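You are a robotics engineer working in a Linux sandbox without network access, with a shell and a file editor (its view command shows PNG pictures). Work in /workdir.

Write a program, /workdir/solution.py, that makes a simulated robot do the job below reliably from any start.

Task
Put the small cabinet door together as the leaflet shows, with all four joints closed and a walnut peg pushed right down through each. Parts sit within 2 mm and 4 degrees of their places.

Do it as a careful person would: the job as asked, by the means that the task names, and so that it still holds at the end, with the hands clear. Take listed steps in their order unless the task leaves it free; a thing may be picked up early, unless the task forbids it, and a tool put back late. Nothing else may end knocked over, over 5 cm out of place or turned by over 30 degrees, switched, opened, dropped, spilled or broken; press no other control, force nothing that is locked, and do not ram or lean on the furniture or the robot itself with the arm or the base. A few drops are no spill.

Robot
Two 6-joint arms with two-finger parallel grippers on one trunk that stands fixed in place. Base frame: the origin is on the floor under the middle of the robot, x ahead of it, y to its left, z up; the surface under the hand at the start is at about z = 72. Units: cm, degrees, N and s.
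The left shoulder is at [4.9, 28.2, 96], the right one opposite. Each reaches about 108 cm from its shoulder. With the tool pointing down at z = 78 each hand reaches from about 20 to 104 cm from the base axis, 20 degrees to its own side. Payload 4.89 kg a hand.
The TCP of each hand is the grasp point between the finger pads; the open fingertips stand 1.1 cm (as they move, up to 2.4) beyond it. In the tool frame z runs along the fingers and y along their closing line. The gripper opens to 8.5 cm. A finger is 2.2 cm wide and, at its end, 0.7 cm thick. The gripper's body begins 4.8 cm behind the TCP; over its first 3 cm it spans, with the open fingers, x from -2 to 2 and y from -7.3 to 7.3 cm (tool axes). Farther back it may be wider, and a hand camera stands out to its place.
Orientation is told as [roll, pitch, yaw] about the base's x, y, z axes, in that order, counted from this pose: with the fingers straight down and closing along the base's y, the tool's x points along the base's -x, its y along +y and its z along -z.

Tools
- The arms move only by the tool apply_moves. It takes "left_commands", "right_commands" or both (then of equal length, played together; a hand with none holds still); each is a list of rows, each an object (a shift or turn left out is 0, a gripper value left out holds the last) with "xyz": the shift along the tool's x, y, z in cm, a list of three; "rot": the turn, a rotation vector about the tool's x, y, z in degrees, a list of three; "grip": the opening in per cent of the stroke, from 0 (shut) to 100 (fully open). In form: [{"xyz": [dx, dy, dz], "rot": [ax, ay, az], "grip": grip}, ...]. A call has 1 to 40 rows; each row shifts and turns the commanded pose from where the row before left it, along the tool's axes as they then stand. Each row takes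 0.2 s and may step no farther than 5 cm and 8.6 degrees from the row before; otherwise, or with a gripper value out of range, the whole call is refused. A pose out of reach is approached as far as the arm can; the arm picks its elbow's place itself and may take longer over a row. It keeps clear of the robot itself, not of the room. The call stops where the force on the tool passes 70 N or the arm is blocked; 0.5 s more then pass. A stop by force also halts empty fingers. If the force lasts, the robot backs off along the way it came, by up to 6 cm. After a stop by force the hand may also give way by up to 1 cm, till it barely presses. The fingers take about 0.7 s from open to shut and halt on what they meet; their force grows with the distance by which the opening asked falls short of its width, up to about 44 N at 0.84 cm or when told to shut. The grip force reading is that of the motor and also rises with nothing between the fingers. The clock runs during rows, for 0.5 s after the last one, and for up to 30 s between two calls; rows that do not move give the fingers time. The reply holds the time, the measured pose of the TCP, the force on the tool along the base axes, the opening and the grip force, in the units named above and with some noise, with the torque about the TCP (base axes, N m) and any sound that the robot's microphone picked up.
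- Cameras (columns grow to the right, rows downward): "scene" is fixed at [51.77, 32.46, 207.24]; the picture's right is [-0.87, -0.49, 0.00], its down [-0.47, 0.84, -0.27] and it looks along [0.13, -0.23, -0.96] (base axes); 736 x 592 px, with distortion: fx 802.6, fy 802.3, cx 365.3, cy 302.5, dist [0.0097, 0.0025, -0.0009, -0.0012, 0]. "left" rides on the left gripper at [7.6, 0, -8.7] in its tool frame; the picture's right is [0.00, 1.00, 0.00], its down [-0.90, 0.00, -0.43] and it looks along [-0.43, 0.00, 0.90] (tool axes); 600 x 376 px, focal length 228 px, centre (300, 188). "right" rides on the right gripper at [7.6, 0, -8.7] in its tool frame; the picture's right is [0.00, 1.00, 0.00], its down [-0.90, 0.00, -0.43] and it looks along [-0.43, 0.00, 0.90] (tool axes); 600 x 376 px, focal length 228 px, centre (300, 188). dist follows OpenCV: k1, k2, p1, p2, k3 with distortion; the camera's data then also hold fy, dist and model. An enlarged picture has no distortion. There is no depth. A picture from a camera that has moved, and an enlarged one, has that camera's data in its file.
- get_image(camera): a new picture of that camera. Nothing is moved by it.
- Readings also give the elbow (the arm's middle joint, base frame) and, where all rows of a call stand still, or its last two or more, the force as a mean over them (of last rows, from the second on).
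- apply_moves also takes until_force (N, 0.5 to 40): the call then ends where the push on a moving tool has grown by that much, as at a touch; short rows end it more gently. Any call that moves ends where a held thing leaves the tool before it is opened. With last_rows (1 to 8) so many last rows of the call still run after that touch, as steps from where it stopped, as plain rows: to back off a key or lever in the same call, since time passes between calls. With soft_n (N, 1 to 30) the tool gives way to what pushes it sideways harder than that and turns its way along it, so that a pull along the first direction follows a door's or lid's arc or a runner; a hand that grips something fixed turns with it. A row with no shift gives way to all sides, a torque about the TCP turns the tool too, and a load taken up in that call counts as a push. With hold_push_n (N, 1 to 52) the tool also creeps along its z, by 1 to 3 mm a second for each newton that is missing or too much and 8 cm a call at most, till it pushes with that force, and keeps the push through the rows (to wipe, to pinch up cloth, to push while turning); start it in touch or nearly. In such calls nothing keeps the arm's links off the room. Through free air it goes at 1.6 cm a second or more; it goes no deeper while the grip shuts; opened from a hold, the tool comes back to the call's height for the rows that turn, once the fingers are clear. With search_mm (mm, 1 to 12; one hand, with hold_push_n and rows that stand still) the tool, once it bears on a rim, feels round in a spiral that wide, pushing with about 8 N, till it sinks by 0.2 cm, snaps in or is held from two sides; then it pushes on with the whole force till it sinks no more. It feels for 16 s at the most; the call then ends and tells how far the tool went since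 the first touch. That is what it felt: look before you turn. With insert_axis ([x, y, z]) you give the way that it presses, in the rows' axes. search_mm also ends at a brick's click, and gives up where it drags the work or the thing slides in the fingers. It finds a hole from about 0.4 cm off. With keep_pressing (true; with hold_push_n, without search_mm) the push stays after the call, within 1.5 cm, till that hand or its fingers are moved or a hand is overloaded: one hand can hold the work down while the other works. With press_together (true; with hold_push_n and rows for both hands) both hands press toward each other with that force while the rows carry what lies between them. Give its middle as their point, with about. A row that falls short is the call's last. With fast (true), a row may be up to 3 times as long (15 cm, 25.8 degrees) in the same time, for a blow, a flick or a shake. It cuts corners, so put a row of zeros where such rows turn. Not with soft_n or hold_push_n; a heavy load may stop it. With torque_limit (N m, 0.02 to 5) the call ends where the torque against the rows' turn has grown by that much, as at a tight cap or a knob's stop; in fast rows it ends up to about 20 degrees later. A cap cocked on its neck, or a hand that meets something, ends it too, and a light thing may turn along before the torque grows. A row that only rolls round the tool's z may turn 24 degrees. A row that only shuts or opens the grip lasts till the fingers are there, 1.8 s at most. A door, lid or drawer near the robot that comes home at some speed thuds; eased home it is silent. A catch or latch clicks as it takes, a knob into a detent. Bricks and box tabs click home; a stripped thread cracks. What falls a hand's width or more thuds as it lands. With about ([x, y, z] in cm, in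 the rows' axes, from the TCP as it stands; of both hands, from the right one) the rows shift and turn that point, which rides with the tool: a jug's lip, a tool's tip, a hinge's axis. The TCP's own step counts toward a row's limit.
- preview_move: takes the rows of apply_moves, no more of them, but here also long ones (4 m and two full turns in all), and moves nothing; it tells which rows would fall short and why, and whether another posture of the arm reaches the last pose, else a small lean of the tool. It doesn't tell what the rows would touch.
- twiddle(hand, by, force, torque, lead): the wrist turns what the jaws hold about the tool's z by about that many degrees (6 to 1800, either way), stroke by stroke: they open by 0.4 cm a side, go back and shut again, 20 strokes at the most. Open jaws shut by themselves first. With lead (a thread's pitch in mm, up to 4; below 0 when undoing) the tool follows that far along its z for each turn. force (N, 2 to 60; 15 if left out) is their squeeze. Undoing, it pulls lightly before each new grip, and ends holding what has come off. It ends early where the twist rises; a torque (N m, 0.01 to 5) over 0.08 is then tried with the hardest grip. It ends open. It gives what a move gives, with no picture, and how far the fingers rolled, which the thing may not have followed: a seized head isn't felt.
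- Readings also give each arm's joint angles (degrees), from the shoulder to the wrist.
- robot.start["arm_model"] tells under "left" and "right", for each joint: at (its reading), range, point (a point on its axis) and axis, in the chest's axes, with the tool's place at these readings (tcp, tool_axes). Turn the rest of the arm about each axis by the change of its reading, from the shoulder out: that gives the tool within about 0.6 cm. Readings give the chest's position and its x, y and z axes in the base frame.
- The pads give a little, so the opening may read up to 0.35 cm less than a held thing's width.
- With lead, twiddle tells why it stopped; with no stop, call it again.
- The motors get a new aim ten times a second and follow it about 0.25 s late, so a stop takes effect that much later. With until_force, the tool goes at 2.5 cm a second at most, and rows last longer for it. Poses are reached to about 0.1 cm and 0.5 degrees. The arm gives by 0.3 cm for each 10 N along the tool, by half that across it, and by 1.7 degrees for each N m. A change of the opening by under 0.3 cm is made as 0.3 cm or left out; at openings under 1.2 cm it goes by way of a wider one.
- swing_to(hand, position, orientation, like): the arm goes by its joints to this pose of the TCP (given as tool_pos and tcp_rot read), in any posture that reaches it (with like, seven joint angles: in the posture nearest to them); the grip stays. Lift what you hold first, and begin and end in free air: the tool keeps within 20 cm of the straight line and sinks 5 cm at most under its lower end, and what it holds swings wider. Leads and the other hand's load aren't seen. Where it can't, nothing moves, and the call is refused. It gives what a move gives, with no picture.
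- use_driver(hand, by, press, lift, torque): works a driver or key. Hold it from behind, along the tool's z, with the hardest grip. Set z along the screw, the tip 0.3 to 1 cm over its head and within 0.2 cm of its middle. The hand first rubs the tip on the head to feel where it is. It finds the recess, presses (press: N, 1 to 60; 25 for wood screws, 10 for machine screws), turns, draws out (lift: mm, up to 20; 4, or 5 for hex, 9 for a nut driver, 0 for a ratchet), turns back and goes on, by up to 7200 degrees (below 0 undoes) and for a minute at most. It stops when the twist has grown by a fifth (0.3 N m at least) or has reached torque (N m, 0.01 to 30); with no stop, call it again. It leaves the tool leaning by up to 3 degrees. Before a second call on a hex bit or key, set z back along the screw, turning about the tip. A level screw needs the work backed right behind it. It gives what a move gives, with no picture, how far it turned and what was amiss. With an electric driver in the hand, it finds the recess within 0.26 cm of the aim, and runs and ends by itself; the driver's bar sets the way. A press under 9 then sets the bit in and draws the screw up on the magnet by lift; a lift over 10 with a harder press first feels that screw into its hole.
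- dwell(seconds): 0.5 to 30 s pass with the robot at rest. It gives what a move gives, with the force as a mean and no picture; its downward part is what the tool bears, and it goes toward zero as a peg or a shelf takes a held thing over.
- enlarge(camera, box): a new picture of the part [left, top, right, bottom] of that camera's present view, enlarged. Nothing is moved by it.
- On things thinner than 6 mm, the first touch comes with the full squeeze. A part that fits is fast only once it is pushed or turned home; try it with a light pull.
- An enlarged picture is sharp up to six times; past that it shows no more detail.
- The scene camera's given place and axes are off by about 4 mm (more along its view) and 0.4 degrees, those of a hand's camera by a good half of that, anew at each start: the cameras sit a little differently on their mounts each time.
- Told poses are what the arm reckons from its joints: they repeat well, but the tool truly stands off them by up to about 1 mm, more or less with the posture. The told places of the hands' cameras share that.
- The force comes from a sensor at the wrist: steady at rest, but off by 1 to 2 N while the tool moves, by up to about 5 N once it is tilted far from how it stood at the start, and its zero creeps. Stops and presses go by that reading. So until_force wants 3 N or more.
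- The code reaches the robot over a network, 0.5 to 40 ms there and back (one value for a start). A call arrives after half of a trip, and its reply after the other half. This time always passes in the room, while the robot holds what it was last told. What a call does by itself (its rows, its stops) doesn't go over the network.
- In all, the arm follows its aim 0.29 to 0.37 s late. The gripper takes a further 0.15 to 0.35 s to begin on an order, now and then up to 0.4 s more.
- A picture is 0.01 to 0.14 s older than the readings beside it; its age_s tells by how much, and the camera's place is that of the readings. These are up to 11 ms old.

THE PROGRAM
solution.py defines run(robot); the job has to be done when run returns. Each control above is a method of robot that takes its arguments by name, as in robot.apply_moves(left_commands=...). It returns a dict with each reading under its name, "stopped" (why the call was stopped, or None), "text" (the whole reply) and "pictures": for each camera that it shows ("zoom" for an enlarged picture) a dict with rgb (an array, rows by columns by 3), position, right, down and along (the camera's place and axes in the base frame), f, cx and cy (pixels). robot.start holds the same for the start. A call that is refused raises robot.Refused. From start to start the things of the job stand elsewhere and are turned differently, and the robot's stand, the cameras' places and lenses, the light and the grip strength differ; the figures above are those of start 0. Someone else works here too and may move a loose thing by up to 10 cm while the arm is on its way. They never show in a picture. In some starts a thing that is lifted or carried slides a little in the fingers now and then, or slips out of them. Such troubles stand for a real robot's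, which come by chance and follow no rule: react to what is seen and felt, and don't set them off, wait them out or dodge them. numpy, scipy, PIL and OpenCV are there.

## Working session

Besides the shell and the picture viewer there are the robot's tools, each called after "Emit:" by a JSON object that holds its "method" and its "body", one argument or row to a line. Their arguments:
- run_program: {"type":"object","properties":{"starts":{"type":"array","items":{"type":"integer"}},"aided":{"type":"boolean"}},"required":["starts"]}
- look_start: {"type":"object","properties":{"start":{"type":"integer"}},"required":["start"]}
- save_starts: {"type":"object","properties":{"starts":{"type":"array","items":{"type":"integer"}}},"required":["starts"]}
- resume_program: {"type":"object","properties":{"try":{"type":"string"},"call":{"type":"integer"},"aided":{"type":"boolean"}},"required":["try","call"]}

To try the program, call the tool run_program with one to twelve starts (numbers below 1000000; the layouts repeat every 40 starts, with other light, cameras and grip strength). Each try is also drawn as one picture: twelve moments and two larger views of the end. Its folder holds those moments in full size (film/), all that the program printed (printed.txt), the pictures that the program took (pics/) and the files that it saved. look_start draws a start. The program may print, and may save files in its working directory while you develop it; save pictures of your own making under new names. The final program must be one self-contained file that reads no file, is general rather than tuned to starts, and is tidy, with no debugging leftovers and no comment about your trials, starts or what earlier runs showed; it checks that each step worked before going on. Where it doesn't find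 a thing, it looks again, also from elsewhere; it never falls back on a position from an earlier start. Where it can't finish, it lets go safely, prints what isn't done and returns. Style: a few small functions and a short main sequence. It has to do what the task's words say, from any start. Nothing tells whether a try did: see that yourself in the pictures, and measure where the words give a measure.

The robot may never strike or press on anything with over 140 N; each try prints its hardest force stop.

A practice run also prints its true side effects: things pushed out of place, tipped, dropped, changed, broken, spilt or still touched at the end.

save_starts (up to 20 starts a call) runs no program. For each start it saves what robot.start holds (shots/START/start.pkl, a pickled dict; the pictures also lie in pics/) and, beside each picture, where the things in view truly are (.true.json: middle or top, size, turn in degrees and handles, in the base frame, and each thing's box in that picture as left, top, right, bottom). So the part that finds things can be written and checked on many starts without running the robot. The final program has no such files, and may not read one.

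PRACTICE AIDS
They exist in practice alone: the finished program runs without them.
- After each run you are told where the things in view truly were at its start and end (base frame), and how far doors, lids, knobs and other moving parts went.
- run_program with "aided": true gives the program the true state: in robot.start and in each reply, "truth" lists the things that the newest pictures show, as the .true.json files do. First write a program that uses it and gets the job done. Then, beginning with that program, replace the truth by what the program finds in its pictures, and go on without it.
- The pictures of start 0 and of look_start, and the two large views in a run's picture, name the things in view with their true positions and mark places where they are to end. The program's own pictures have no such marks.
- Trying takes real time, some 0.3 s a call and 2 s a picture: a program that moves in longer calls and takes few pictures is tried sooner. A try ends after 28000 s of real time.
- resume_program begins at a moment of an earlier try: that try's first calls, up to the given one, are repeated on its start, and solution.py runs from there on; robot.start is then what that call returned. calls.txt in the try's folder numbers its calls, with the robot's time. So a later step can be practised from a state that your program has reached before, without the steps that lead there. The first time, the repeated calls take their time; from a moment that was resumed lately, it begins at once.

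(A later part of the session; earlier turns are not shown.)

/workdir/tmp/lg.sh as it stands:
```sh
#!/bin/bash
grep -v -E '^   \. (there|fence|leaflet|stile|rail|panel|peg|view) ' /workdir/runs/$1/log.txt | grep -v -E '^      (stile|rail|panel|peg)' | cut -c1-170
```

```bash
cd /workdir; tmp/lg.sh 019_start10 | grep -v -E "track|settled" | head -90;  echo; echo; tmp/lg.sh 019_start14 | grep -v -E "settled|track" | head -150
```

```text
SURVEY fence [87.07 -4.98] -90.25 leaflet [-3.65 14.2   2.12]
   . mount stile [-0.2   0.03  0.17  0.08  0.18 -0.07  0.    0.32  0.07] 0.32
   . mount stile [ 0.11 -0.01  0.18  0.01 -0.16  0.04 -0.43  0.14 -0.07] 0.59
SURVEY fence [86.75 -4.94] -90.18 leaflet [-3.64 15.11  2.32]
   . SLOT first stile 107.3
   . FETCH rail left cost 0.0 [78.34  2.93] -> [77.62 16.09]
   . took rail 3.78
   . held rail 0.75 [0.03 0.09 0.  ] [-0.06  0.01 -0.  ] 27
   . held rail 0.79 [ 0.06  0.09 -0.02] [-1.31  0.02 -0.01] 27
   . FETCH stile right cost 0.0 [ 69.35 -15.38] -> [80.55 -4.92]
      STOP right stopped in row 10 (right hand): the force on the tool changed by as mu [ 69.37 -15.47  75.81] [-0.1  0.1  1.7]
Setback: the fingers met something on the way to the stile
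SURVEY fence [86.75 -4.93] -90.21 leaflet [-3.67 15.12  2.34]
   . SLOT first stile 202.3
   . FETCH stile right cost 0.0 [ 65.84 -20.5 ] -> [80.55 -4.91]
   . took stile 3.39
   . held stile 0.76 [ 0.04  0.08 -0.  ] [ 0.02 -0.13 -0.05] 40
   . held stile 0.79 [0.05 0.09 0.03] [ 0.02 -0.49 -0.05] 40
   DOOR [-0.  0.  0.] [-0.12  3.   -0.11]
      STOP right stopped in row 38 (right hand): the force on the tool changed by as mu [80.81 -4.81 73.54] [-1.7 -0.1  0.7]
   . pushed first stile right 0 [-0.56 -0.02  0.21] [-1.7 -0.1  0.7]
   DOOR [-0.14 -0.06  0.2 ]
   . SLOT left rail 261.5
   . groove {0: np.float32(0.73193514), 180: np.float32(-0.07587173)}
   . FETCH rail left cost 0.0 [77.52 16.13] -> [75.69  4.81]
   . took rail 3.78
   . held rail 0.67 [-0.02 -0.11 -0.  ] [-0.03 -0.02 -0.02] 46
   . held rail 0.79 [ 0.07 -0.11 -0.14] [-1.15 -0.   -0.01] 46
   DOOR [-0.17  0.05  0.18] [-0.    3.86 -0.35]
   . took rail 3.78
   . slid left rail left 0.0 [-0.31 -0.03  0.01] [-8.9  0.9  1.3]
   DOOR [-0.23  0.06  0.18] [-0.05  0.01  0.04]
   . SLOT right rail 338.6
   . groove {0: np.float32(-0.16241796)}
   . FETCH rail right cost 5.3 [92.52  1.88] -> [ 75.81 -14.29]
   . took rail 3.78
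   . held rail 0.82 [-0.06  0.01 -0.02] [0.01 0.01 0.  ] 51
   . held rail 0.81 [-0.06  0.   -0.01] [0.39 0.01 0.01] 51
   DOOR [-0.23 -0.06  0.3 ] [-0.02 -0.04  0.14] [-0.07  3.82  0.03]
   . took rail 3.78
   . slid right rail right 0.0 [-0.3   0.01  0.05] [-10.8  -2.8   2.2]
   DOOR [-0.29 -0.06  0.25] [0.02 0.03 0.49] [-0.03 -0.02  0.21]
   . SLOT panel 405.5
   . FETCH stile left cost 0.0 [62.87 15.6 ] -> [59.62 13.17]
   . took stile 3.39
   . held stile 0.76 [0.01 0.06 0.  ] [ 0.01  0.03 -0.05] 55
   . held stile 0.76 [-0.    0.06  0.01] [ 0.01  0.17 -0.04] 55
   . FETCH panel left cost 0.0 [80.94 29.47] -> [70.49 -4.64]
   . took panel 5.81
   . held panel 0.81 [-0.13  0.03 -0.  ] [-0.    0.11 -0.02] 57
   . held panel 0.81 [-0.14  0.03 -0.  ] [ 0.    0.3  -0.03] 57
   DOOR [-0.28 -0.08  0.23] [ 0.05 -0.04  0.36] [-0.03 -0.03  0.22] [ 0.02  9.1  -0.07]
   . took panel 5.81
   . slid panel right 0.0 [-0.1  -0.02 -0.  ] [-0.6 -0.8  0.4]
   . pushed panel right 0 [ 0.04  0.05 -0.42] [-0.3 -1.1  0.8]
   DOOR [-0.27 -0.08  0.21] [0.01 0.01 0.54] [-0.03 -0.02  0.44] [ 0.1   0.21 -0.31]
   . pushed panel right 0 [-0.03 -0.04  0.1 ] [-0.7  0.   0.4]
   DOOR [-0.28 -0.07  0.17] [0.02 0.03 0.58] [-0.02 -0.03  0.44] [ 0.1   0.21 -0.28]
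   . pushed panel right 0 [-0.02 -0.02  0.24] [-0.2 -0.3  0.4]
   DOOR [-0.27 -0.07  0.24] [0.03 0.03 0.51] [-0.02 -0.02  0.39] [ 0.1   0.19 -0.36]
   . pushed panel right 0 [-0.03 -0.05 -0.33] [-0.7 -0.9  0.4]
   DOOR [-0.27 -0.05  0.14] [0.01 0.02 0.6 ] [-0.03 -0.02  0.55] [ 0.09  0.21 -0.23]
   . pushed panel right 0 [-0.06  0.01 -0.22] [-1.2 -0.3  0.4]
Setback: the panel does not go home
   DOOR [-0.25 -0.06  0.13] [ 0.01 -0.01  0.58] [-0.03 -0.03  0.51]
SURVEY fence [86.83 -4.96] -90.08 leaflet [-3.64 15.06  2.25]
   . SLOT panel 611.1
Setback: the fingers cannot get at the panel
   DOOR [-0.3  -0.13  0.06] [0.   0.03 0.55] [-0.02 -0.01  0.32]
SURVEY fence [86.76 -4.95] -90.25 leaflet [-3.67 15.09  2.38]
   . SLOT panel 661.6
Setback: the fingers cannot get at the panel
   DOOR [-0.26 -0.09  0.21] [-0.01  0.01  0.55] [-0.03  0.    0.35]
SURVEY fence [86.77 -4.95] -90.16 leaflet [-3.66 15.09  2.27]
   . SLOT panel 712.2
Setback: the fingers cannot get at the panel
   DOOR [-0.26 -0.07  0.14] [0.01 0.02 0.55] [-0.03 -0.02  0.48]
SURVEY fence [86.78 -4.95] -90.2 leaflet [-3.67 15.1   2.34]
   . SLOT panel 762.9
Setback: the fingers cannot get at the panel
   DOOR [-0.28 -0.13  0.17] [ 0.04 -0.01  0.6 ] [-0.03 -0.04  0.47]
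SURVEY fence [86.78 -4.94] -90.17 leaflet [-3.65 15.1   2.33]
   . SLOT panel 813.3
Setback: the fingers cannot get at the panel
   DOOR [-0.28 -0.13  0.15] [ 0.04 -0.02  0.52] [-0.04 -0.05  0.38]
SURVEY fence [86.77 -4.94] -90.26 leaflet [-3.66 15.08  2.38]
   . SLOT panel 863.3
Setback: the fingers cannot get at the panel
   DOOR [-0.3  -0.09  0.25] [0.02 0.01 0.53] [-0.02 -0.02  0.36]
SURVEY fence [86.79 -4.96] -90.13 leaflet [-3.65 15.1   2.25]


SURVEY fence [86.96  5.14] -90.34 leaflet [-5.28 11.65  1.69]
   . mount stile [ 0.07 -0.21 -0.37  0.13  0.04  0.09 -0.06 -0.18 -0.12] 0.8
   . mount stile [-0.13  0.16  0.17  0.29 -0.4  -0.04 -0.01 -0.06  0.31] 0.32
SURVEY fence [86.73  5.1 ] -90.38 leaflet [-5.68 12.2   3.06]
   . SLOT first stile 106.4
   . FETCH peg right cost 0.0 [82.3  -6.82] -> [ 74.39 -15.82]
   . took peg 0.93
   . held peg 0.67 [-0.05 -0.02  0.  ] [-0.07  0.11 -0.  ] 27
   . held peg 0.53 [ 0.01 -0.02 -0.08] [-0.06  1.58 -0.  ] 27
   . FETCH stile left cost 0.0 [68.51  2.82] -> [80.53  5.14]
   . took stile 3.4
   . held stile 0.75 [-0.13 -0.03  0.01] [ 0.01 -0.08  0.03] 29
   . held stile 0.96 [-0.11 -0.03  0.16] [ 0.01 -0.05  0.04] 29
   DOOR [ 0.  0. -0.] [0.16 2.94 0.03]
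      STOP left stopped in row 37 (left hand): the force on the tool changed by as muc [80.76  4.93 73.53] [-1.3  0.8  0.1]
   . pushed first stile left 0 [-0.59 -0.05  0.38] [-1.3  0.8  0.1]
   DOOR [0.15 0.01 0.5 ]
   . SLOT left rail 194.6
   . groove {0: np.float32(-0.09229423)}
   . FETCH rail left cost 2.18 [91.44 18.32] -> [75.72 14.56]
   . took rail 3.81
   . held rail 0.79 [-0.17  0.09 -0.  ] [ 0.01 -0.    0.  ] 34
   . held rail 0.77 [-0.15  0.09 -0.05] [ 0.46 -0.01  0.  ] 34
   DOOR [0.06 0.03 0.46] [0.05 3.8  0.34]
   . took rail 0.0
Setback: the fingers missed the rail
   DOOR [0.06 0.   0.48]
SURVEY fence [86.77  5.11] -90.3 leaflet [-5.65 12.13  3.01]
   . SLOT left rail 280.0
   . groove {0: np.float32(-0.056477915), 180: np.float32(0.7241197)}
   . FETCH rail left cost 0.0 [72.45  5.35] -> [75.72 14.65]
   . took rail 3.81
   . held rail 0.74 [0.03 0.1  0.01] [ 0.16 -0.01  0.  ] 50
   . held rail 0.82 [0.01 0.09 0.05] [ 0.56 -0.01 -0.  ] 50
   DOOR [ 0.09 -0.01  0.4 ] [-0.07  3.9   0.1 ]
   . took rail 3.81
      STOP left stopped in row 24 (left hand): the force on the tool changed by as muc [79.51 14.57 74.65] [-0.7  0.1 -0.2]
   . slid left rail left 0.0 [-0.32 -0.06 -0.01] [-0.7  0.1 -0.2]
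   DOOR [0.02 0.   0.4 ] [-0.11  0.05  0.18]
      STOP left stopped in row 13 (left hand): the force on the tool changed by as muc [73.7  14.76 74.59] [-0.4 -0.3 -0.4]
   . pushed left rail left 0 [-0.57 -0.03 -0.1 ] [-0.4 -0.3 -0.4]
   DOOR [ 0.03 -0.04  0.4 ] [-0.09  0.04  0.16]
      STOP left stopped in row 13 (left hand): the force on the tool changed by as muc [73.69 14.74 74.7 ] [-0.6  0.2  0. ]
   . pushed left rail left 0 [-0.58 -0.03 -0.1 ] [-0.6  0.2  0. ]
   DOOR [ 0.01 -0.    0.43] [-0.08  0.03  0.14]
   . SLOT right rail 393.1
   . groove {0: np.float32(0.37493855), 180: np.float32(-0.14200003)}
   . FETCH rail left cost 0.0 [88.1  43.52] -> [75.79 -4.5 ]
   . took rail 3.81
   . held rail 0.82 [-0.12  0.15 -0.  ] [-0.1  -0.01 -0.01] 58
   . held rail 0.79 [-0.1   0.16 -0.01] [-0.6  -0.02 -0.  ] 58
   DOOR [ 0.08 -0.14  0.57] [ 0.   -0.04  0.01] [0.04 3.75 0.36]
   . took rail 3.81
   . slid right rail right 0.0 [-0.34  0.02  0.03] [-8.2 -1.6  2.1]
   DOOR [ 0.07 -0.15  0.55] [ 0.02 -0.04  0.  ] [-0.01 -0.01  0.23]
   . SLOT panel 466.6
   . FETCH panel left cost 0.0 [72.82 41.79] -> [70.42  5.  ]
   . took panel 5.81
   . held panel 0.74 [-0.09  0.03  0.01] [-0.02  0.03  0.02] 62
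   . held panel 0.77 [-0.09  0.04  0.13] [-0.04  0.1   0.03] 62
   DOOR [-0.04 -0.01  0.37] [-0.05  0.03  0.23] [0.04 0.04 0.19] [0.22 9.29 0.53]
   . took panel 5.81
   . slid panel left 0.0 [ 0.1   0.05 -0.02] [ 0.6  0.  -0.2]
   . pushed panel left 0 [ 0.01 -0.01  0.03] [ 0.7  0.3 -0.1]
   DOOR [-0.05 -0.01  0.36] [-0.06  0.05  0.16] [0.03 0.03 0.37] [0.07 0.15 0.17]
   . SLOT second stile 548.8
   . FETCH stile left cost 0.0 [66.82 21.02] -> [71.66  5.16]
   . took stile 3.4
   . held stile 0.8 [ 0.05 -0.04  0.01] [ 0.   -0.12  0.04] 66
   . held stile 0.81 [ 0.07 -0.04  0.15] [ 0.01 -0.32  0.01] 66
   DOOR [-0.03 -0.01  0.46] [-0.05  0.02  0.11] [0.02 0.03 0.34] [0.07 0.14 0.03] [-0.21  4.01  0.21]
   . took stile 3.4
   . slid second stile left 4.0 [-0.06 -0.05 -0.01] [ 0.1 -0.3 -0.9]
      STOP left stopped in row 27 (left hand): the force on the tool changed by as muc [72.77  5.09 73.6 ] [-1.3 -0.3 -0.5]
   . pushed second stile left 0 [-0.62 -0.09 -0.16] [-1.3 -0.3 -0.5]
   DOOR [-0.06 -0.02  0.42] [-0.06  0.08  0.05] [ 0.03 -0.02 -0.05] [0.11 0.07 0.07] [0.01 0.01 0.05]
      STOP left stopped in row 13 (left hand): the force on the tool changed by as muc [72.78  5.15 73.57] [-1.   0.2 -0.5]
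   . pushed second stile left 0 [-0.61  0.   -0.12] [-1.   0.2 -0.5]
   DOOR [-0.02 -0.02  0.41] [-0.1   0.07  0.02] [-0.02 -0.02 -0.15] [ 0.07  0.05 -0.  ] [-0.03  0.    0.05]
      STOP left stopped in row 14 (left hand): the force on the tool changed by as muc [72.78 14.75 74.72] [-1.   0.3 -0.7]
   . pushed second stile left 0 [-0.59 -0.   -0.01] [-1.   0.3 -0.7]
   DOOR [-0.02 -0.01  0.41] [-0.08  0.08  0.05] [-0.01 -0.02 -0.13] [0.08 0.06 0.05] [-0.02  0.01  0.06]
      STOP left stopped in row 12 (left hand): the force on the tool changed by as muc [72.78 14.72 74.78] [-0.7  0.1  0. ]
   . pushed second stile left 0 [-0.59 -0.03 -0.01] [-0.7  0.1  0. ]
   DOOR [-0.04 -0.02  0.39] [-0.07  0.09  0.05] [ 0.01 -0.02 -0.17] [0.1  0.06 0.08] [-0.01  0.03  0.09]
      STOP left stopped in row 15 (left hand): the force on the tool changed by as muc [72.8  14.78 74.7 ] [-0.4  0.6  0.2]
   . pushed second stile left 0 [-0.57  0.02 -0.09] [-0.4  0.6  0.2]
Setback: the left rail does not go home
   DOOR [-0.08 -0.04  0.41] [-0.02 -0.05  0.16] [ 0.05 -0.04 -0.15] [ 0.17 -0.73  0.01]
SURVEY fence [86.8   5.09] -90.1 leaflet [-5.63 12.18  2.8 ]
   . SLOT second stile 727.8
   DOOR [-0.02 -0.05  0.25] [-0.1   0.06 -0.03] [-0.01 -0.02 -0.22] [ 0.06 -0.76  0.22] [-0.02  0.02 -0.02]
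      STOP left stopped in row 10 (left hand): the force on the tool changed by as muc [75.52  5.15 75.93] [0.4 0.5 0.7]
Setback: the fingers met something on the way to the stile
   DOOR [-0.05 -0.05  0.22] [-0.09  0.06 -0.03] [ 0.    0.   -0.33] [ 0.07 -0.71  0.72]
SURVEY fence [86.79  5.1 ] -90.13 leaflet [-5.64 12.18  2.87]
   . SLOT second stile 792.8
   DOOR [-0.01 -0.03  0.26] [-0.14  0.09 -0.04] [-0.04 -0.01 -0.24] [ 0.04 -0.68  0.82] [-0.05  0.04  0.04]
      STOP left stopped in row 3 (left hand): the force on the tool changed by as much [75.65  5.11 75.93] [0.  0.2 1.6]
   . took stile 0.0
Setback: the fingers missed the stile
   DOOR [-0.04 -0.04  0.27] [-0.06  0.07 -0.29] [ 0.01  0.02 -0.26] [0.06 0.05 0.39]
SURVEY fence [86.79  5.1 ] -90.1 leaflet [-5.63 12.15  2.79]
   . SLOT second stile 863.8
   DOOR [-0.06 -0.04  0.26] [-0.05  0.12 -0.4 ] [ 0.02  0.01 -0.17] [0.07 0.08 0.31] [-0.02  0.5  -2.09]
   . took stile 3.4
   . slid second stile left 5.0 [ 0.07 -0.03 -0.01] [-0.5  0.8  1.3]
      STOP left stopped in row 27 (left hand): the force on the tool changed by as muc [72.77  5.09 73.69] [-0.5  0.2 -1.1]
   . pushed second stile left 0 [-0.64  0.01 -0.16] [-0.5  0.2 -1.1]
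   DOOR [-0.03 -0.06  0.21] [-0.04  0.06 -0.06] [ 0.02 -0.03 -0.2 ] [0.05 0.07 0.22] [ 0.04 -0.01  0.1 ]
   . PEG 0 926.7
   . FETCH peg left cost 0.0 [ 74.41 -15.75] -> [83.11 14.74]
   . took peg 0.96
   . held peg 0.54 [0.06 0.13 0.  ] [ 0.01  0.01 -0.  ] 111
   . held peg 0.5 [ 0.07  0.16 -0.03] [-0.02  0.89  0.  ] 111
   . hole 0.97 [ 0.04  0.02 -0.04]
      STOP left stopped in row 24 (left hand): the force on the tool changed by as muc [83.06 14.55 76.68] [ 1.1 -0.2  0.1]
   . sunk [-0.01 -0.01 -0.03] [ 1.1 -0.2  0.1]
      STOP left stopped in row 28 (left hand): the force on the tool changed by as muc [83.27 14.77 77.9 ] [1.  0.2 1.9]
   . pressed 0 0.01 [1.  0.2 1.9]
   . PEG 1 969.0
   . FETCH peg right cost 0.0 [ 70.16 -23.79] -> [83.15 -4.46]
   . took peg 0.93
   . held peg 0.6 [ 0.01 -0.03  0.  ] [-0.04  0.01  0.  ] 113
   . held peg 0.6 [ 0.02 -0.03 -0.01] [-0.02  0.24 -0.  ] 113
   . hole 0.91 [ 0.19 -0.1   0.02]
   . sunk [ 0.01 -0.01 -0.02] [-0.8  0.4  5.1]
   . pressed 0 -0.15 [-0.3  0.2 16. ]
   . PEG 2 1013.2
   . FETCH peg right cost 0.0 [ 85.64 -28.83] -> [75.98 -4.51]
   . took peg 0.96
      STOP right stopped in row 12 (right hand): the held thing left the tool; the comm [77.14 -3.87 80.  ] [-0.1  0.1  0.6]
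      TEXT ['stopped in row 12 (right hand): the held thing left the tool; the commanded pose is now the measured one']
Setback: the hand was stopped on its way
   DOOR [ 0.04 -0.09  0.29] [-0.1   0.1  -0.09] [-0.03  0.1  -0.28] [-0.06  0.09  0.1 ] [-0.03  0.05  0.06]
SURVEY fence [86.77  5.11] -90.29 leaflet [-5.69 12.2   2.9 ]
   . PEG 2 1076.4
   . FETCH peg right cost 0.0 [ 64.9  -32.18] -> [75.89 -4.54]
   . took peg 0.96
   . held peg 0.52 [ 0.04 -0.01  0.  ] [-0.02  0.01 -0.  ] 127
   . held peg 0.52 [ 0.11 -0.   -0.1 ] [-0.    0.76 -0.  ] 127
   . hole 0.93 [-0.07  0.06  0.02]
   . sunk [ 0.01 -0.02 -0.02] [-0.9  0.   4.3]
   . pressed 0 -0.12 [-1.4 -0.6 16.4]
   . PEG 3 1122.6
Setback: the peg cannot be moved
   DOOR [-0.04 -0.04  0.46] [-0.01  0.11 -0.13] [ 0.08  0.09 -0.28] [ 0.05  0.09 -0.06] [-0.03  0.06 -0.01]
SURVEY fence [86.77  5.11] -90.18 leaflet [-5.65 12.17  2.81]
   . PEG 3 1167.4
Setback: the peg cannot be moved
```

```bash
cd /workdir; ls; wc -l src/*.py; cat src/a_geom.py src/b_shapes.py src/c_vision.py
```

```text
pics
runs
shots
solution.py
src
start0
tmp
   96 src/a_geom.py
   81 src/b_shapes.py
  136 src/c_vision.py
  121 src/d_find.py
  119 src/e_hand.py
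  185 src/f_bench.py
  238 src/g_handle.py
  181 src/h_door.py
   79 src/i_pegs.py
   46 src/j_main.py
 1282 total
"""Dry-fit the key cabinet door against the bench fence: stile, rails, panel, stile, pegs.

Poses are 4 x 4 matrices in cm. A hand's frame has x away from its camera, y along the
closing line and z up the fingers. The door's frame is that of its first stile: x along
the stile and y toward the fence, so the groove faces -y. A rail's groove faces its +x.
A solid is a box, given as (pose, half sizes).
"""
import collections
import contextlib
import functools
import itertools

import cv2
import numpy as np
from scipy.ndimage import gaussian_filter1d
from scipy.optimize import least_squares
from scipy.spatial.transform import Rotation

BENCH = 72.0
MIDDLE = BENCH + 0.9
ATTEMPTS = 15
CORNERS = np.array(list(itertools.product((-1, 1), repeat=3)))


class Setback(Exception):
    """A step did not work out; the hands are freed and the bench is looked over anew."""


# ---------------------------------------------------------------- geometry

def frame(x=0.0, y=0.0, z=0.0, yaw=0.0, pitch=0.0, roll=0.0):
    pose = np.eye(4)
    pose[:3, :3] = Rotation.from_euler("xyz", [roll, pitch, yaw], degrees=True).as_matrix()
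    pose[:3, 3] = x, y, z
    return pose


def inverse(pose):
    return np.linalg.inv(pose)


def apply(pose, points):
    return np.asarray(points, float) @ pose[:3, :3].T + pose[:3, 3]


def unit(vectors):
    return vectors / (np.linalg.norm(vectors, axis=-1, keepdims=True) + 1e-12)


def wrap(angle, period=360):
    return (angle + period / 2) % period - period / 2


def yaw_of(pose):
    return np.degrees(np.arctan2(pose[1, 0], pose[0, 0]))


def apart(a, b):
    return np.hypot(*(a[:2, 3] - b[:2, 3]))


def offset(pose, origin):
    """x, y and yaw of the pose as seen from the origin."""
    local = inverse(origin) @ pose
    return np.array([local[0, 3], local[1, 3], yaw_of(local)])


def placed(pose, solids):
    return [(pose @ local, half) for local, half in solids]


def clearance(first, second):
    """The least gap between two sets of solids, measured along their faces' normals."""
    if not first or not second:
        return np.inf
    (a, half_a), (b, half_b) = (map(np.array, zip(*solids)) for solids in (first, second))
    turn = a[:, None, :3, :3].swapaxes(2, 3) @ b[None, :, :3, :3]
    shift = np.einsum("aji,abj->abi", a[:, :3, :3], b[None, :, :3, 3] - a[:, None, :3, 3])
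    gap_a = abs(shift) - half_a[:, None] - np.einsum("abik,bk->abi", abs(turn), half_b)
    gap_b = abs(np.einsum("abik,abi->abk", turn, shift)) - half_b - np.einsum("abik,ai->abk", abs(turn), half_a)
    return np.maximum(gap_a, gap_b).max(2).min()


def hidden(points, eye, solids):
    """Which of the points have one of the solids between themselves and the eye."""
    out = np.zeros(len(points), bool)
    for pose, half in solids:
        to_box = inverse(pose)
        start = apply(to_box, points)
        ray = apply(to_box, eye) - start + 1e-9
        near, far = (0.02 - half - start) / ray, (half - 0.02 - start) / ray
        enter, leave = np.minimum(near, far).max(1), np.maximum(near, far).min(1)
        out |= (enter < leave) & (leave > 0) & (enter < 1)
    return out


# ---------------------------------------------------------------- shapes
# An edge sample is a row: point, tangent, the normals of its two faces, and a flag
# that is set where the edge shows only as an outline.

def line(a, b, first, second, spacing, outline=0):
    a, b = np.array(a, float), np.array(b, float)
    count = max(2, int(np.linalg.norm(b - a) / spacing))
    return [[*(a + (b - a) * (i + 0.5) / count), *unit(b - a), *first, *second, outline]
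            for i in range(count)]


def box_edges(half, spacing, trim=0.0, top_only=False):
    rows, axes = [], np.eye(3)
    for along, u, v in ((0, 1, 2), (1, 0, 2), (2, 0, 1)):
        for su, sv in itertools.product((-1, 1), repeat=2):
            if (along == 2 and trim) or (top_only and sv < 0):
                continue
            middle = su * half[u] * axes[u] + sv * half[v] * axes[v]
            reach = (half[along] - trim) * axes[along]
            rows += line(middle - reach, middle + reach, su * axes[u], sv * axes[v], spacing)
    return rows


def circle(centre, radius, count, first=(0, 1), second=(0, 1), outline=0):
    """The normals of the two faces are given as (outward, upward)."""
    rows = []
    for angle in np.arange(count) * 2 * np.pi / count:
        out, up = np.array([np.cos(angle), np.sin(angle), 0]), np.array([0, 0, 1.0])
        rows.append([*(centre + radius * out), *np.cross(up, out),
                     *(first[0] * out + first[1] * up), *(second[0] * out + second[1] * up), outline])
    return rows


def peg_edges():
    rows = []
    for end in (-1, 1):
        bevel = (0.84, 0.54 * end)
        rows += circle((0, 0, 1.6 * end), 0.315, 24, (0, end), bevel)
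        rows += circle((0, 0, 1.35 * end), 0.475, 36, (1, 0), bevel, 1)
    for angle in np.arange(36) * 10.0:
        out, first, second = (frame(yaw=angle + d)[:3, 0] for d in (0, -5, 5))
        rows += line(0.475 * out - (0, 0, 1.3), 0.475 * out + (0, 0, 1.3), first, second, 0.13, 1)
    return rows


class Shape:
    def __init__(self, name, material, halves, edges, centre=np.eye(4)):
        self.name, self.material, self.edges = name, material, np.array(edges, float)
        self.solids = [(centre, np.array(half, float)) for half in halves]
        self.half = np.max(halves, 0)


STILE_HOLES = np.array([(-9.6, -0.4, 0.9), (9.6, -0.4, 0.9)])
BLOCK_HOLES = np.array([(x, 0, 0.9) for x in (-6, -2, 2, 6)])
STILE = Shape("stile", "cherry", [(11.5, 1.7, 0.9)], box_edges((11.5, 1.7, 0.9), 0.35)
              + [row for hole in STILE_HOLES for row in circle(hole, 0.5, 40)])
RAIL = Shape("rail", "cherry", [(1.9, 2.3, 0.9), (1.2, 4.8, 0.3)],
             box_edges((1.9, 2.3, 0.9), 0.2) + box_edges((1.2, 4.8, 0.3), 0.2, 0.25)
             + circle((0, 3.6, 0.3), 0.5, 24) + circle((0, -3.6, 0.3), 0.5, 24))
PANEL = Shape("panel", "pine", [(8.25, 2.9, 0.19), (6.85, 1.5, 0.9)],
              box_edges((8.25, 2.9, 0.19), 0.25, 0.4) + box_edges((6.85, 1.5, 0.9), 0.6, 0.1, True))
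PEG = Shape("peg", "walnut", [(0.45, 0.45, 1.6)], peg_edges())
BLOCK = Shape("peg block", "pine", [(8.25, 2.25, 0.9)], box_edges((8.25, 2.25, 0.9), 0.35)
              + [row for hole in BLOCK_HOLES for row in circle(hole, 0.55, 24)])
FENCE = Shape("fence", "pine", [(13.5, 1.5, 0.6)], box_edges((13.5, 1.5, 0.6), 0.35)
              + [row for x in (-11, 0, 11) for row in circle((x, 0, 0.6), 0.36, 16)])
UP = (0, 0, 1)
LEAFLET = Shape("leaflet", "paper", [(21, 16.4, 8)], line((-21, 0, 0), (21, 0, 0), UP, UP, 0.5)
                + [row for x in (-21, 21) for row in line((x, 0, 0), (x, 19.3, 26.5), UP, UP, 0.5)],
                frame(roll=54) @ frame(0, 16.4, -8))


class Thing:
    def __init__(self, shape, pose):
        self.shape, self.pose = shape, pose


def solids_of(things, *leave_out):
    return [solid for thing in things if thing not in leave_out for solid in placed(thing.pose, thing.shape.solids)]


# ---------------------------------------------------------------- pictures and edge fitting

def ramp(value, low, high):
    return np.clip((value - low) / (high - low), 0, 1)


class Picture:
    """A hand camera's picture as log brightness, redness and yellowness against the grey bench."""

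    def __init__(self, data, correction, fingers):
        self.eye = apply(correction, data["position"])
        self.axes = np.array([data["right"], data["down"], data["along"]]) @ correction[:3, :3].T
        self.f, self.centre = data["f"], np.array([data["cx"], data["cy"]]) - 0.5
        self.fingers = fingers
        log = np.log(cv2.GaussianBlur(np.asarray(data["rgb"], np.float32), (0, 0), 0.8) + 8)
        colour = np.dstack([log.mean(2), log[..., 0] - log[..., 1], log[..., 1] - log[..., 2]])
        light, red, yellow = np.moveaxis(colour, 2, 0)
        grey = (abs(red) < 0.13) & (abs(yellow - 0.05) < 0.16) & (light > np.log(50))
        self.colour = colour - (np.median(colour[grey], 0) if grey.any() else np.float32([4.6, 0, 0.05]))
        self.size = np.array(light.shape[::-1])

    def project(self, points):
        local = (points - self.eye) @ self.axes.T
        return self.f * local[..., :2] / np.maximum(local[..., 2:], 0.1) + self.centre

    def shows(self, points, solids=()):
        pixels = self.project(points)
        inside = ((pixels > 3) & (pixels < self.size - 4)).all(-1)
        inside[inside] = ~hidden(points[inside], self.eye, [*self.fingers, *solids])
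        return inside

    def uncovered(self, solids):
        """A mask of the pixels that neither the fingers nor the solids cover."""
        mask = np.ones(self.size[::-1], np.float32)
        for pose, half in [*self.fingers, *solids]:
            corners = apply(pose, CORNERS * (half + 0.2))
            if ((corners - self.eye) @ self.axes[2]).min() > 1:
                cv2.fillConvexPoly(mask, cv2.convexHull(np.int32(np.rint(self.project(corners)))), 0)
        return mask

    def at(self, points):
        return sample(self.colour, self.project(np.asarray(points)[None]))[0]


def sample(image, pixels, border=cv2.BORDER_REPLICATE):
    pixels = np.float32(pixels)
    return cv2.remap(image, pixels[..., 0], pixels[..., 1], cv2.INTER_LINEAR, borderMode=border)


def likeness(colour, material):
    """From 0 to 1, how well the colour suits the material."""
    light, red, yellow = np.moveaxis(colour, -1, 0)
    if material == "cherry":
        return ramp(red, 0.15, 0.27)
    if material == "pine":
        return ramp(yellow + red, 0.10, 0.22) * ramp(-red, -0.28, -0.20) * ramp(light, -0.6, -0.25)
    if material == "walnut":
        return ramp(red, 0.08, 0.2) * ramp(red - 0.7 * yellow, -0.02, 0.06) * ramp(-light, -0.15, 0.15)
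    return ramp(light * ramp(-abs(red) - abs(yellow), -0.25, -0.15), -0.3, 0.7)


REACH_PX = 40
FLAT = np.array([1, 1, 0, 0, 0, 5.0])


def visible_edges(shape, pose, picture, solids):
    """The edge samples that the picture shows, and the direction across each in the picture."""
    point, tangent, first, second = (shape.edges[:, i:i + 3] for i in (0, 3, 6, 9))
    view = apply(inverse(pose), picture.eye) - point
    first, second = (view * first).sum(1) > 0, (view * second).sum(1) > 0
    keep = np.where(shape.edges[:, 12] > 0, first ^ second, first | second)
    itself = placed(pose, shape.solids) if len(shape.solids) > 1 else []
    keep[keep] = picture.shows(apply(pose, point[keep]), [*solids, *itself])
    along = unit(picture.project(apply(pose, point + 1e-3 * tangent)) - picture.project(apply(pose, point)))
    return point[keep], along[keep, ::-1] * (1, -1)


def edge_profiles(shape, pose, picture, solids):
    """For each visible edge sample: its pixel shift per pose change, and the contrast across it."""
    point, across = visible_edges(shape, pose, picture, solids)
    if not len(point):
        return np.zeros((0, 6)), np.zeros((0, 2 * REACH_PX + 1))
    pixel = picture.project(apply(pose, point))
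    moves = [*np.eye(3), *(np.cross(axis, point) * np.pi / 180 for axis in np.eye(3))]
    slopes = [((picture.project(apply(pose, point + 1e-3 * move)) - pixel) * across).sum(1) * 1e3 for move in moves]
    path = pixel[:, None] + across[:, None] * np.arange(-REACH_PX, REACH_PX + 1)[:, None]
    colour = sum(sample(picture.colour, path + across[:, None, ::-1] * (step, -step)) for step in (-1.5, 0, 1.5)) / 3
    return np.stack(slopes, 1), np.linalg.norm(np.gradient(colour, axis=1) * (1, 2, 1.2), axis=2)


def best_shift(slopes, contrast, spread):
    """The pose change within the spread that lays most samples on edges, by shrinking random search."""
    random, rows = np.random.default_rng(0), np.arange(len(slopes))
    strength, best = contrast / (contrast + 0.05), np.zeros(6)
    typical = np.sqrt(np.mean((slopes * spread) ** 2) * 6)
    for scale in (1, 0.45, 0.2, 0.08):
        blurred = gaussian_filter1d(strength, max(0.5, typical * scale / 4), axis=1)
        tries = best + np.vstack([np.zeros(6), random.normal(size=(600, 6)) * spread * scale])
        index = np.clip(np.rint(tries @ slopes.T).astype(int) + REACH_PX, 0, 2 * REACH_PX)
        score = blurred[rows, index].mean(1) - 0.001 * ((tries / (spread + 1e-9)) ** 2).sum(1)
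        best = tries[score.argmax()]
    return best


def nearest_edges(contrast):
    """Subpixel offset and strength of the edge that lies at each sample."""
    rows, near = np.arange(len(contrast)), np.arange(-3, 4)
    peak = (contrast[:, REACH_PX + near] * np.exp(-near ** 2 / 12)).argmax(1) - 3
    left, top, right = (contrast[rows, REACH_PX + peak + i] for i in (-1, 0, 1))
    shift = peak + np.clip((right - left) / np.maximum(2 * (2 * top - left - right), 1e-6), -1, 1)
    return shift, ramp(top, 0.01, 0.04) * (top >= 0.9 * np.maximum(left, right))


def fit(shape, pose, pictures, spread, solids=()):
    """Lay the shape's edges on the pictures' edges; spread is the doubt in x, y, z and the turns about them.

    Returns the pose and the share of visible samples that have found an edge.
    """
    spread, total = np.array(spread, float), np.zeros(6)
    for stage in range(7):
        slopes, contrast = map(np.concatenate, zip(*(edge_profiles(shape, pose, p, solids) for p in pictures)))
        if len(slopes) < 20:
            return pose, 0.0
        if stage < 2:
            change = best_shift(slopes, contrast, spread * (1, 0.3)[stage])
        else:
            shift, strength = nearest_edges(contrast)
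            weight = strength / (1 + (shift / (1.5 if stage < 4 else 0.8)) ** 2) ** 2 / 4
            scaled = slopes * spread
            change = spread * np.linalg.solve(scaled.T @ (scaled * weight[:, None]) + np.eye(6),
                                              scaled.T @ (weight * shift) - total / (spread + 1e-9))
        total += change
        pose = pose @ frame(*change[:3], *change[:2:-1])
    return pose, float(np.mean(strength * (abs(shift) < 1.3)))
```

```bash
cd /workdir; cat src/d_find.py src/e_hand.py
```

```text
# ---------------------------------------------------------------- finding things

CELL = 0.25
GRID = np.stack(np.meshgrid(np.arange(30, 125, CELL), np.arange(-65, 72, CELL), indexing="ij"), -1)
BESIDE_HOLE = [(-1.3, 0, 0), (-1, 0, 0), (1, 0, 0), (1.3, 0, 0)]


def plan_view(pictures, material, height, solids):
    """The material's likeness over the bench at that height, as all pictures together show it."""
    points = np.float32(np.dstack([GRID, np.full(GRID.shape[:2], height)]))
    total, weights = 0, 1e-6
    for picture in pictures:
        pixels = picture.project(points)
        weight = sample(picture.uncovered(solids), pixels, cv2.BORDER_CONSTANT)
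        weight = weight * picture.f ** 2 / ((points - picture.eye) ** 2).sum(2)
        total = total + weight * sample(likeness(picture.colour, material), pixels)
        weights = weights + weight
    return np.float32(total / weights)


def stencil(halves, yaw, front_only):
    """A kernel that gives the mean over an outline of rectangles less the mean over a rim around it."""
    reach = int(np.hypot(*np.max(halves, 0)[:2]) / CELL) + 6
    local = np.mgrid[-reach:reach + 1, -reach:reach + 1].transpose(1, 2, 0) * CELL @ frame(yaw=yaw)[:2, :2]
    beyond = np.min([(abs(local) - half[:2]).max(2) for half in halves], 0)
    inside = ramp(-beyond, -CELL / 2, CELL / 2)
    rim = ramp(beyond, 0.2, 0.45) * (beyond < 1.1)
    if front_only:
        rim *= local[..., 1] < 0
    return np.float32(inside / inside.sum() - rim / rim.sum())


def best_match(view, halves, yaws, allowed, front_only=False):
    """Score, x, y and yaw of the allowed place where the outline suits the plan view best."""
    matches = []
    for yaw in yaws:
        score = cv2.filter2D(view, -1, stencil(halves, yaw, front_only), borderType=cv2.BORDER_CONSTANT) * allowed
        cell = np.unravel_index(score.argmax(), score.shape)
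        matches.append((score[cell], *GRID[cell], yaw))
    return max(matches)


def region(origin, x_range, y_range):
    """The cells within a rectangle that is given in the origin's frame."""
    x, y = np.moveaxis((GRID - origin[:2, 3]) @ origin[:2, :2], 2, 0)
    return (x > x_range[0]) & (x < x_range[1]) & (y > y_range[0]) & (y < y_range[1])


def darkness(pose, spots, around, pictures, solids):
    """How much darker the spots look than the points around each of them; 0 where none is seen."""
    values = []
    for picture, spot in itertools.product(pictures, spots):
        points = apply(pose, np.vstack([spot, np.add(spot, around)]))
        if picture.shows(points, solids).all():
            light = picture.at(points)[:, 0]
            values.append(np.median(light[1:]) - light[0])
    return np.mean(values) if values else 0.0


def find_fence(pictures):
    height = BENCH + FENCE.half[2]
    score, x, y, yaw = best_match(plan_view(pictures, "pine", height, []), [FENCE.half], range(-180, 0, 3),
                                  np.linalg.norm(GRID, axis=2) < 105)
    pose, support = fit(FENCE, frame(x, y, height, yaw), pictures, 0.4 * FLAT)
    note('fence', score, support)
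    return Thing(FENCE, pose) if score > 0.5 else None


def find_leaflet(pictures, fence):
    """The leaflet, by the white margin at its foot."""
    yaws = yaw_of(fence.pose) + np.arange(-30, 31, 2)
    score, x, y, yaw = best_match(plan_view(pictures, "paper", BENCH, []), [(21, 0.6)], yaws,
                                  region(fence.pose, (-30, 30), (3, 25)), front_only=True)
    pose, support = fit(LEAFLET, frame(x, y, BENCH, yaw) @ frame(y=-0.6), pictures, (1, 0.4, 0, 0, 0, 1))
    note('leaflet', score, support)
    return Thing(LEAFLET, pose) if support > 0.25 else None


def find_part(shape, pictures, known, allowed):
    """The best-seen part of that shape apart from the known things; a panel's match may be the peg block."""
    solids = solids_of(known)
    score, x, y, yaw = best_match(plan_view(pictures, shape.material, MIDDLE, solids),
                                  [half for _, half in shape.solids], range(0, 180, 3), allowed)
    pose, support = fit(shape, frame(x, y, MIDDLE, yaw), pictures, 0.4 * FLAT, solids)
    if shape is PANEL and darkness(frame(x, y, MIDDLE, yaw), BLOCK_HOLES, BESIDE_HOLE, pictures, solids) > 0.2:
        shape = BLOCK
    if shape is STILE:
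        pose = max((pose, pose @ frame(yaw=180)),
                   key=lambda p: darkness(p, STILE_HOLES - (0, 0.15, 0), BESIDE_HOLE, pictures, solids))
    pose, support = fit(shape, pose, pictures, 0.3 * FLAT, solids)
    note(shape.name, score, support)
    return Thing(shape, pose) if score > 0.55 and support > 0.35 else None


def find_peg(pictures, known, allowed):
    """The best-seen peg apart from the known things: standing on the bench, lying, or in the block."""
    solids = solids_of(thing for thing in known if thing.shape.material != "pine")
    low, middle, high, top = (plan_view(pictures, "walnut", BENCH + h, solids) for h in (0.6, 1.6, 2.6, 3.4))
    holes = np.zeros_like(allowed)
    for thing in known:
        if thing.shape is BLOCK:
            allowed = allowed & ~region(thing.pose, (-8.3, 8.3), (-2.3, 2.3))
            holes = np.any([region(thing.pose, (x - 0.4, x + 0.4), (-0.4, 0.4)) for x in BLOCK_HOLES[:, 0]], 0)
    matches = [(*best_match(np.min([low, middle, high], 0), [(0.3, 0.3)], [0], allowed), 1.6, 0),
               (*best_match(np.minimum(high, top), [(0.3, 0.3)], [0], holes), 2.4, 0),
               (*best_match(low * (1 - high), [(1.5, 0.35)], range(0, 180, 12), allowed), 0.475, -90)]
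    score, x, y, yaw, height, pitch = max(matches)
    pose = frame(x, y, BENCH + height, yaw, pitch)
    pose, support = fit(PEG, pose, pictures, 0.15 * peg_freedom(pose), solids)
    note('peg', *(m[0] for m in matches), support)
    return Thing(PEG, pose) if score > 0.35 else None


def upright(pose):
    return pose[2, 2] > 0.7


def peg_freedom(pose):
    return np.array((1, 1, 0, 0, 0, 0) if upright(pose) else (0, 1, 1, 30, 0, 0))


# ---------------------------------------------------------------- the hands

WIDE = 8.5
RELEASE = 0.6           # how much wider the fingers open to let go
TOOL_AXES = np.array([-1, 1, -1])
CAMERA = np.array([-7.6, 0, 8.7])
CAMERA_AXES = np.array([(0, 1, 0), (0.9026, 0, 0.4305), (0.4305, 0, -0.9026)])


def fingertip(opening):
    """How far the fingertips stand beyond the TCP."""
    return 2.42 - 5.7 + np.sqrt(5.7 ** 2 - ((opening - 1.2) / 2) ** 2)


def spanned(*spans):
    low, high = np.array(spans, float).T
    pose = np.eye(4)
    pose[:3, 3] = (low + high) / 2
    return pose, abs(high - low) / 2


def finger_solids(opening):
    tip, inner = -fingertip(opening), opening / 2
    layers = ((1.1, 0.7, tip, tip + 0.6), (1.1, 1.4, tip + 0.6, tip + 3.7), (1.9, 3.0, tip + 3.7, 4.8))
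    return [spanned((-width, width), (side * inner, side * (inner + thick)), (low, high))
            for side in (-1, 1) for width, thick, low, high in layers]


BODY = [spanned((-2, 2), (-7.3, 7.3), (4.8, 8.5)), spanned((-3.8, 5.5), (-3.8, 3.8), (8.5, 13)),
        spanned((-9.5, -3.8), (-1.6, 1.6), (8.6, 11.9)), spanned((-4.5, 4.5), (-4.5, 4.5), (13, 19))]


class Hand:
    def __init__(self, robot, side):
        self.robot, self.side, self.sign = robot, side, 1 if side == "left" else -1
        self.shoulder = np.array([6, 42 * self.sign, 96])
        self.rest = frame(42, 38 * self.sign, 100)
        self.mount = None           # the correction of the camera's told place, once it is known
        self.load = None            # what it holds, posed in the hand's frame
        self.pickup = None          # where the load was taken from
        self.read(robot.start)

    def read(self, reply):
        self.pose = frame(*reply[self.side + "_tool_pos"], *reply[self.side + "_tcp_rot"][::-1])
        self.opening = min(reply[self.side + "_opening"], WIDE)
        self.force = np.array(reply[self.side + "_ft_force"])

    def arm(self, pose):
        """The arm's heading, the last joint's angle, and the places of the wrist's two ends."""
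        hub = apply(pose, (0, 0, 24.2))
        x, y, _ = hub - self.shoulder
        heading = np.arctan2(y, x) + self.sign * np.arcsin(13.4 / max(np.hypot(x, y), 13.4))
        across = np.array([-np.sin(heading), np.cos(heading), 0])
        ahead = unit(np.cross(across, pose[:3, 2]))
        roll = np.arctan2(-ahead @ pose[:3, 1], ahead @ pose[:3, 0])
        return np.degrees(heading), np.degrees(roll), hub, hub - 10 * ahead + 13.4 * self.sign * across

    def reaches(self, pose, stretch=80.3, roll_limit=167):
        _, roll, hub, wrist = self.arm(pose)
        return (25 < np.linalg.norm(wrist - self.shoulder) < stretch and abs(roll) < roll_limit
                and self.sign * hub[1] > -28)

    def solids(self, pose, opening):
        wrist = [spanned(*zip(joint - 6.5, joint + 6.5)) for joint in self.arm(pose)[2:]]
        return placed(pose, finger_solids(opening) + BODY) + wrist

    def between(self, start, end, step):
        """Poses along the straight way, turning the way round that the last joint allows."""
        ends = []
        for pose in (start, end):
            heading, roll = self.arm(pose)[:2]
            angles = Rotation.from_matrix(pose[:3, :3]).as_euler("xyz", degrees=True)[::-1]
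            angles[0] = heading + roll + wrap(angles[0] - heading - roll)
            ends.append(np.r_[pose[:3, 3], angles])
        way = ends[1] - ends[0]
        count = int(max(np.linalg.norm(way[:3]) / step, np.linalg.norm(way[3:]) / 7)) + 1
        return [frame(*values) for values in np.linspace(*ends, count + 1)[1:]]

    def move(self, *waypoints, step=4.0, **options):
        """Go through the waypoints, halting at each. Returns whether something stopped the hand."""
        poses = [self.pose]
        for waypoint in waypoints:
            poses += self.between(poses[-1], waypoint, step) + [waypoint] * 2
        steps = [inverse(a) @ b for a, b in zip(poses, poses[1:])]
        rows = [{"xyz": (TOOL_AXES * s[:3, 3]).round(5).tolist(),
                 "rot": (TOOL_AXES * Rotation.from_matrix(s[:3, :3]).as_rotvec(degrees=True)).round(5).tolist()}
                for s in steps]
        return any(self.send(rows[first:first + 40], **options) for first in range(0, len(rows), 40))

    def send(self, rows, **options):
        reply = self.robot.apply_moves(**{self.side + "_commands": rows}, **options)
        self.read(reply)
        note_reply(self, reply)
        return bool(reply["stopped"])

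    def grip(self, opening):
        if abs(opening - self.opening) > 0.15:
            self.send([{"grip": 100 * min(opening / WIDE, 1)}])

    def pixels(self, pose, points):
        local = (apply(inverse(pose), points) - CAMERA) @ CAMERA_AXES.T
        return 228 * local[:, :2] / np.maximum(local[:, 2:], 1) + (300, 188)

    def picture(self, points=None):
        """An enlarged picture of the points, or of the whole field before the fingers."""
        box = np.array([90, 0, 510, 263])
        if points is not None:
            pixels = self.pixels(self.pose, points)
            low, high = pixels.min(0), pixels.max(0)
            size = np.array([600, 376]) * np.clip(((high - low) / (600, 376)).max(), 0.2, 1)
            corner = np.clip((low + high - size) / 2, 0, (600, 376) - size)
            box = np.r_[corner, corner + size]
        data = self.robot.enlarge(camera=self.side, box=[int(v) for v in box])["pictures"]["zoom"]
        correction = np.eye(4) if self.mount is None else self.pose @ self.mount @ inverse(self.pose)
        picture = Picture(data, correction, placed(self.pose, finger_solids(self.opening)))
        note_picture(self, data, picture)
        return picture
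```

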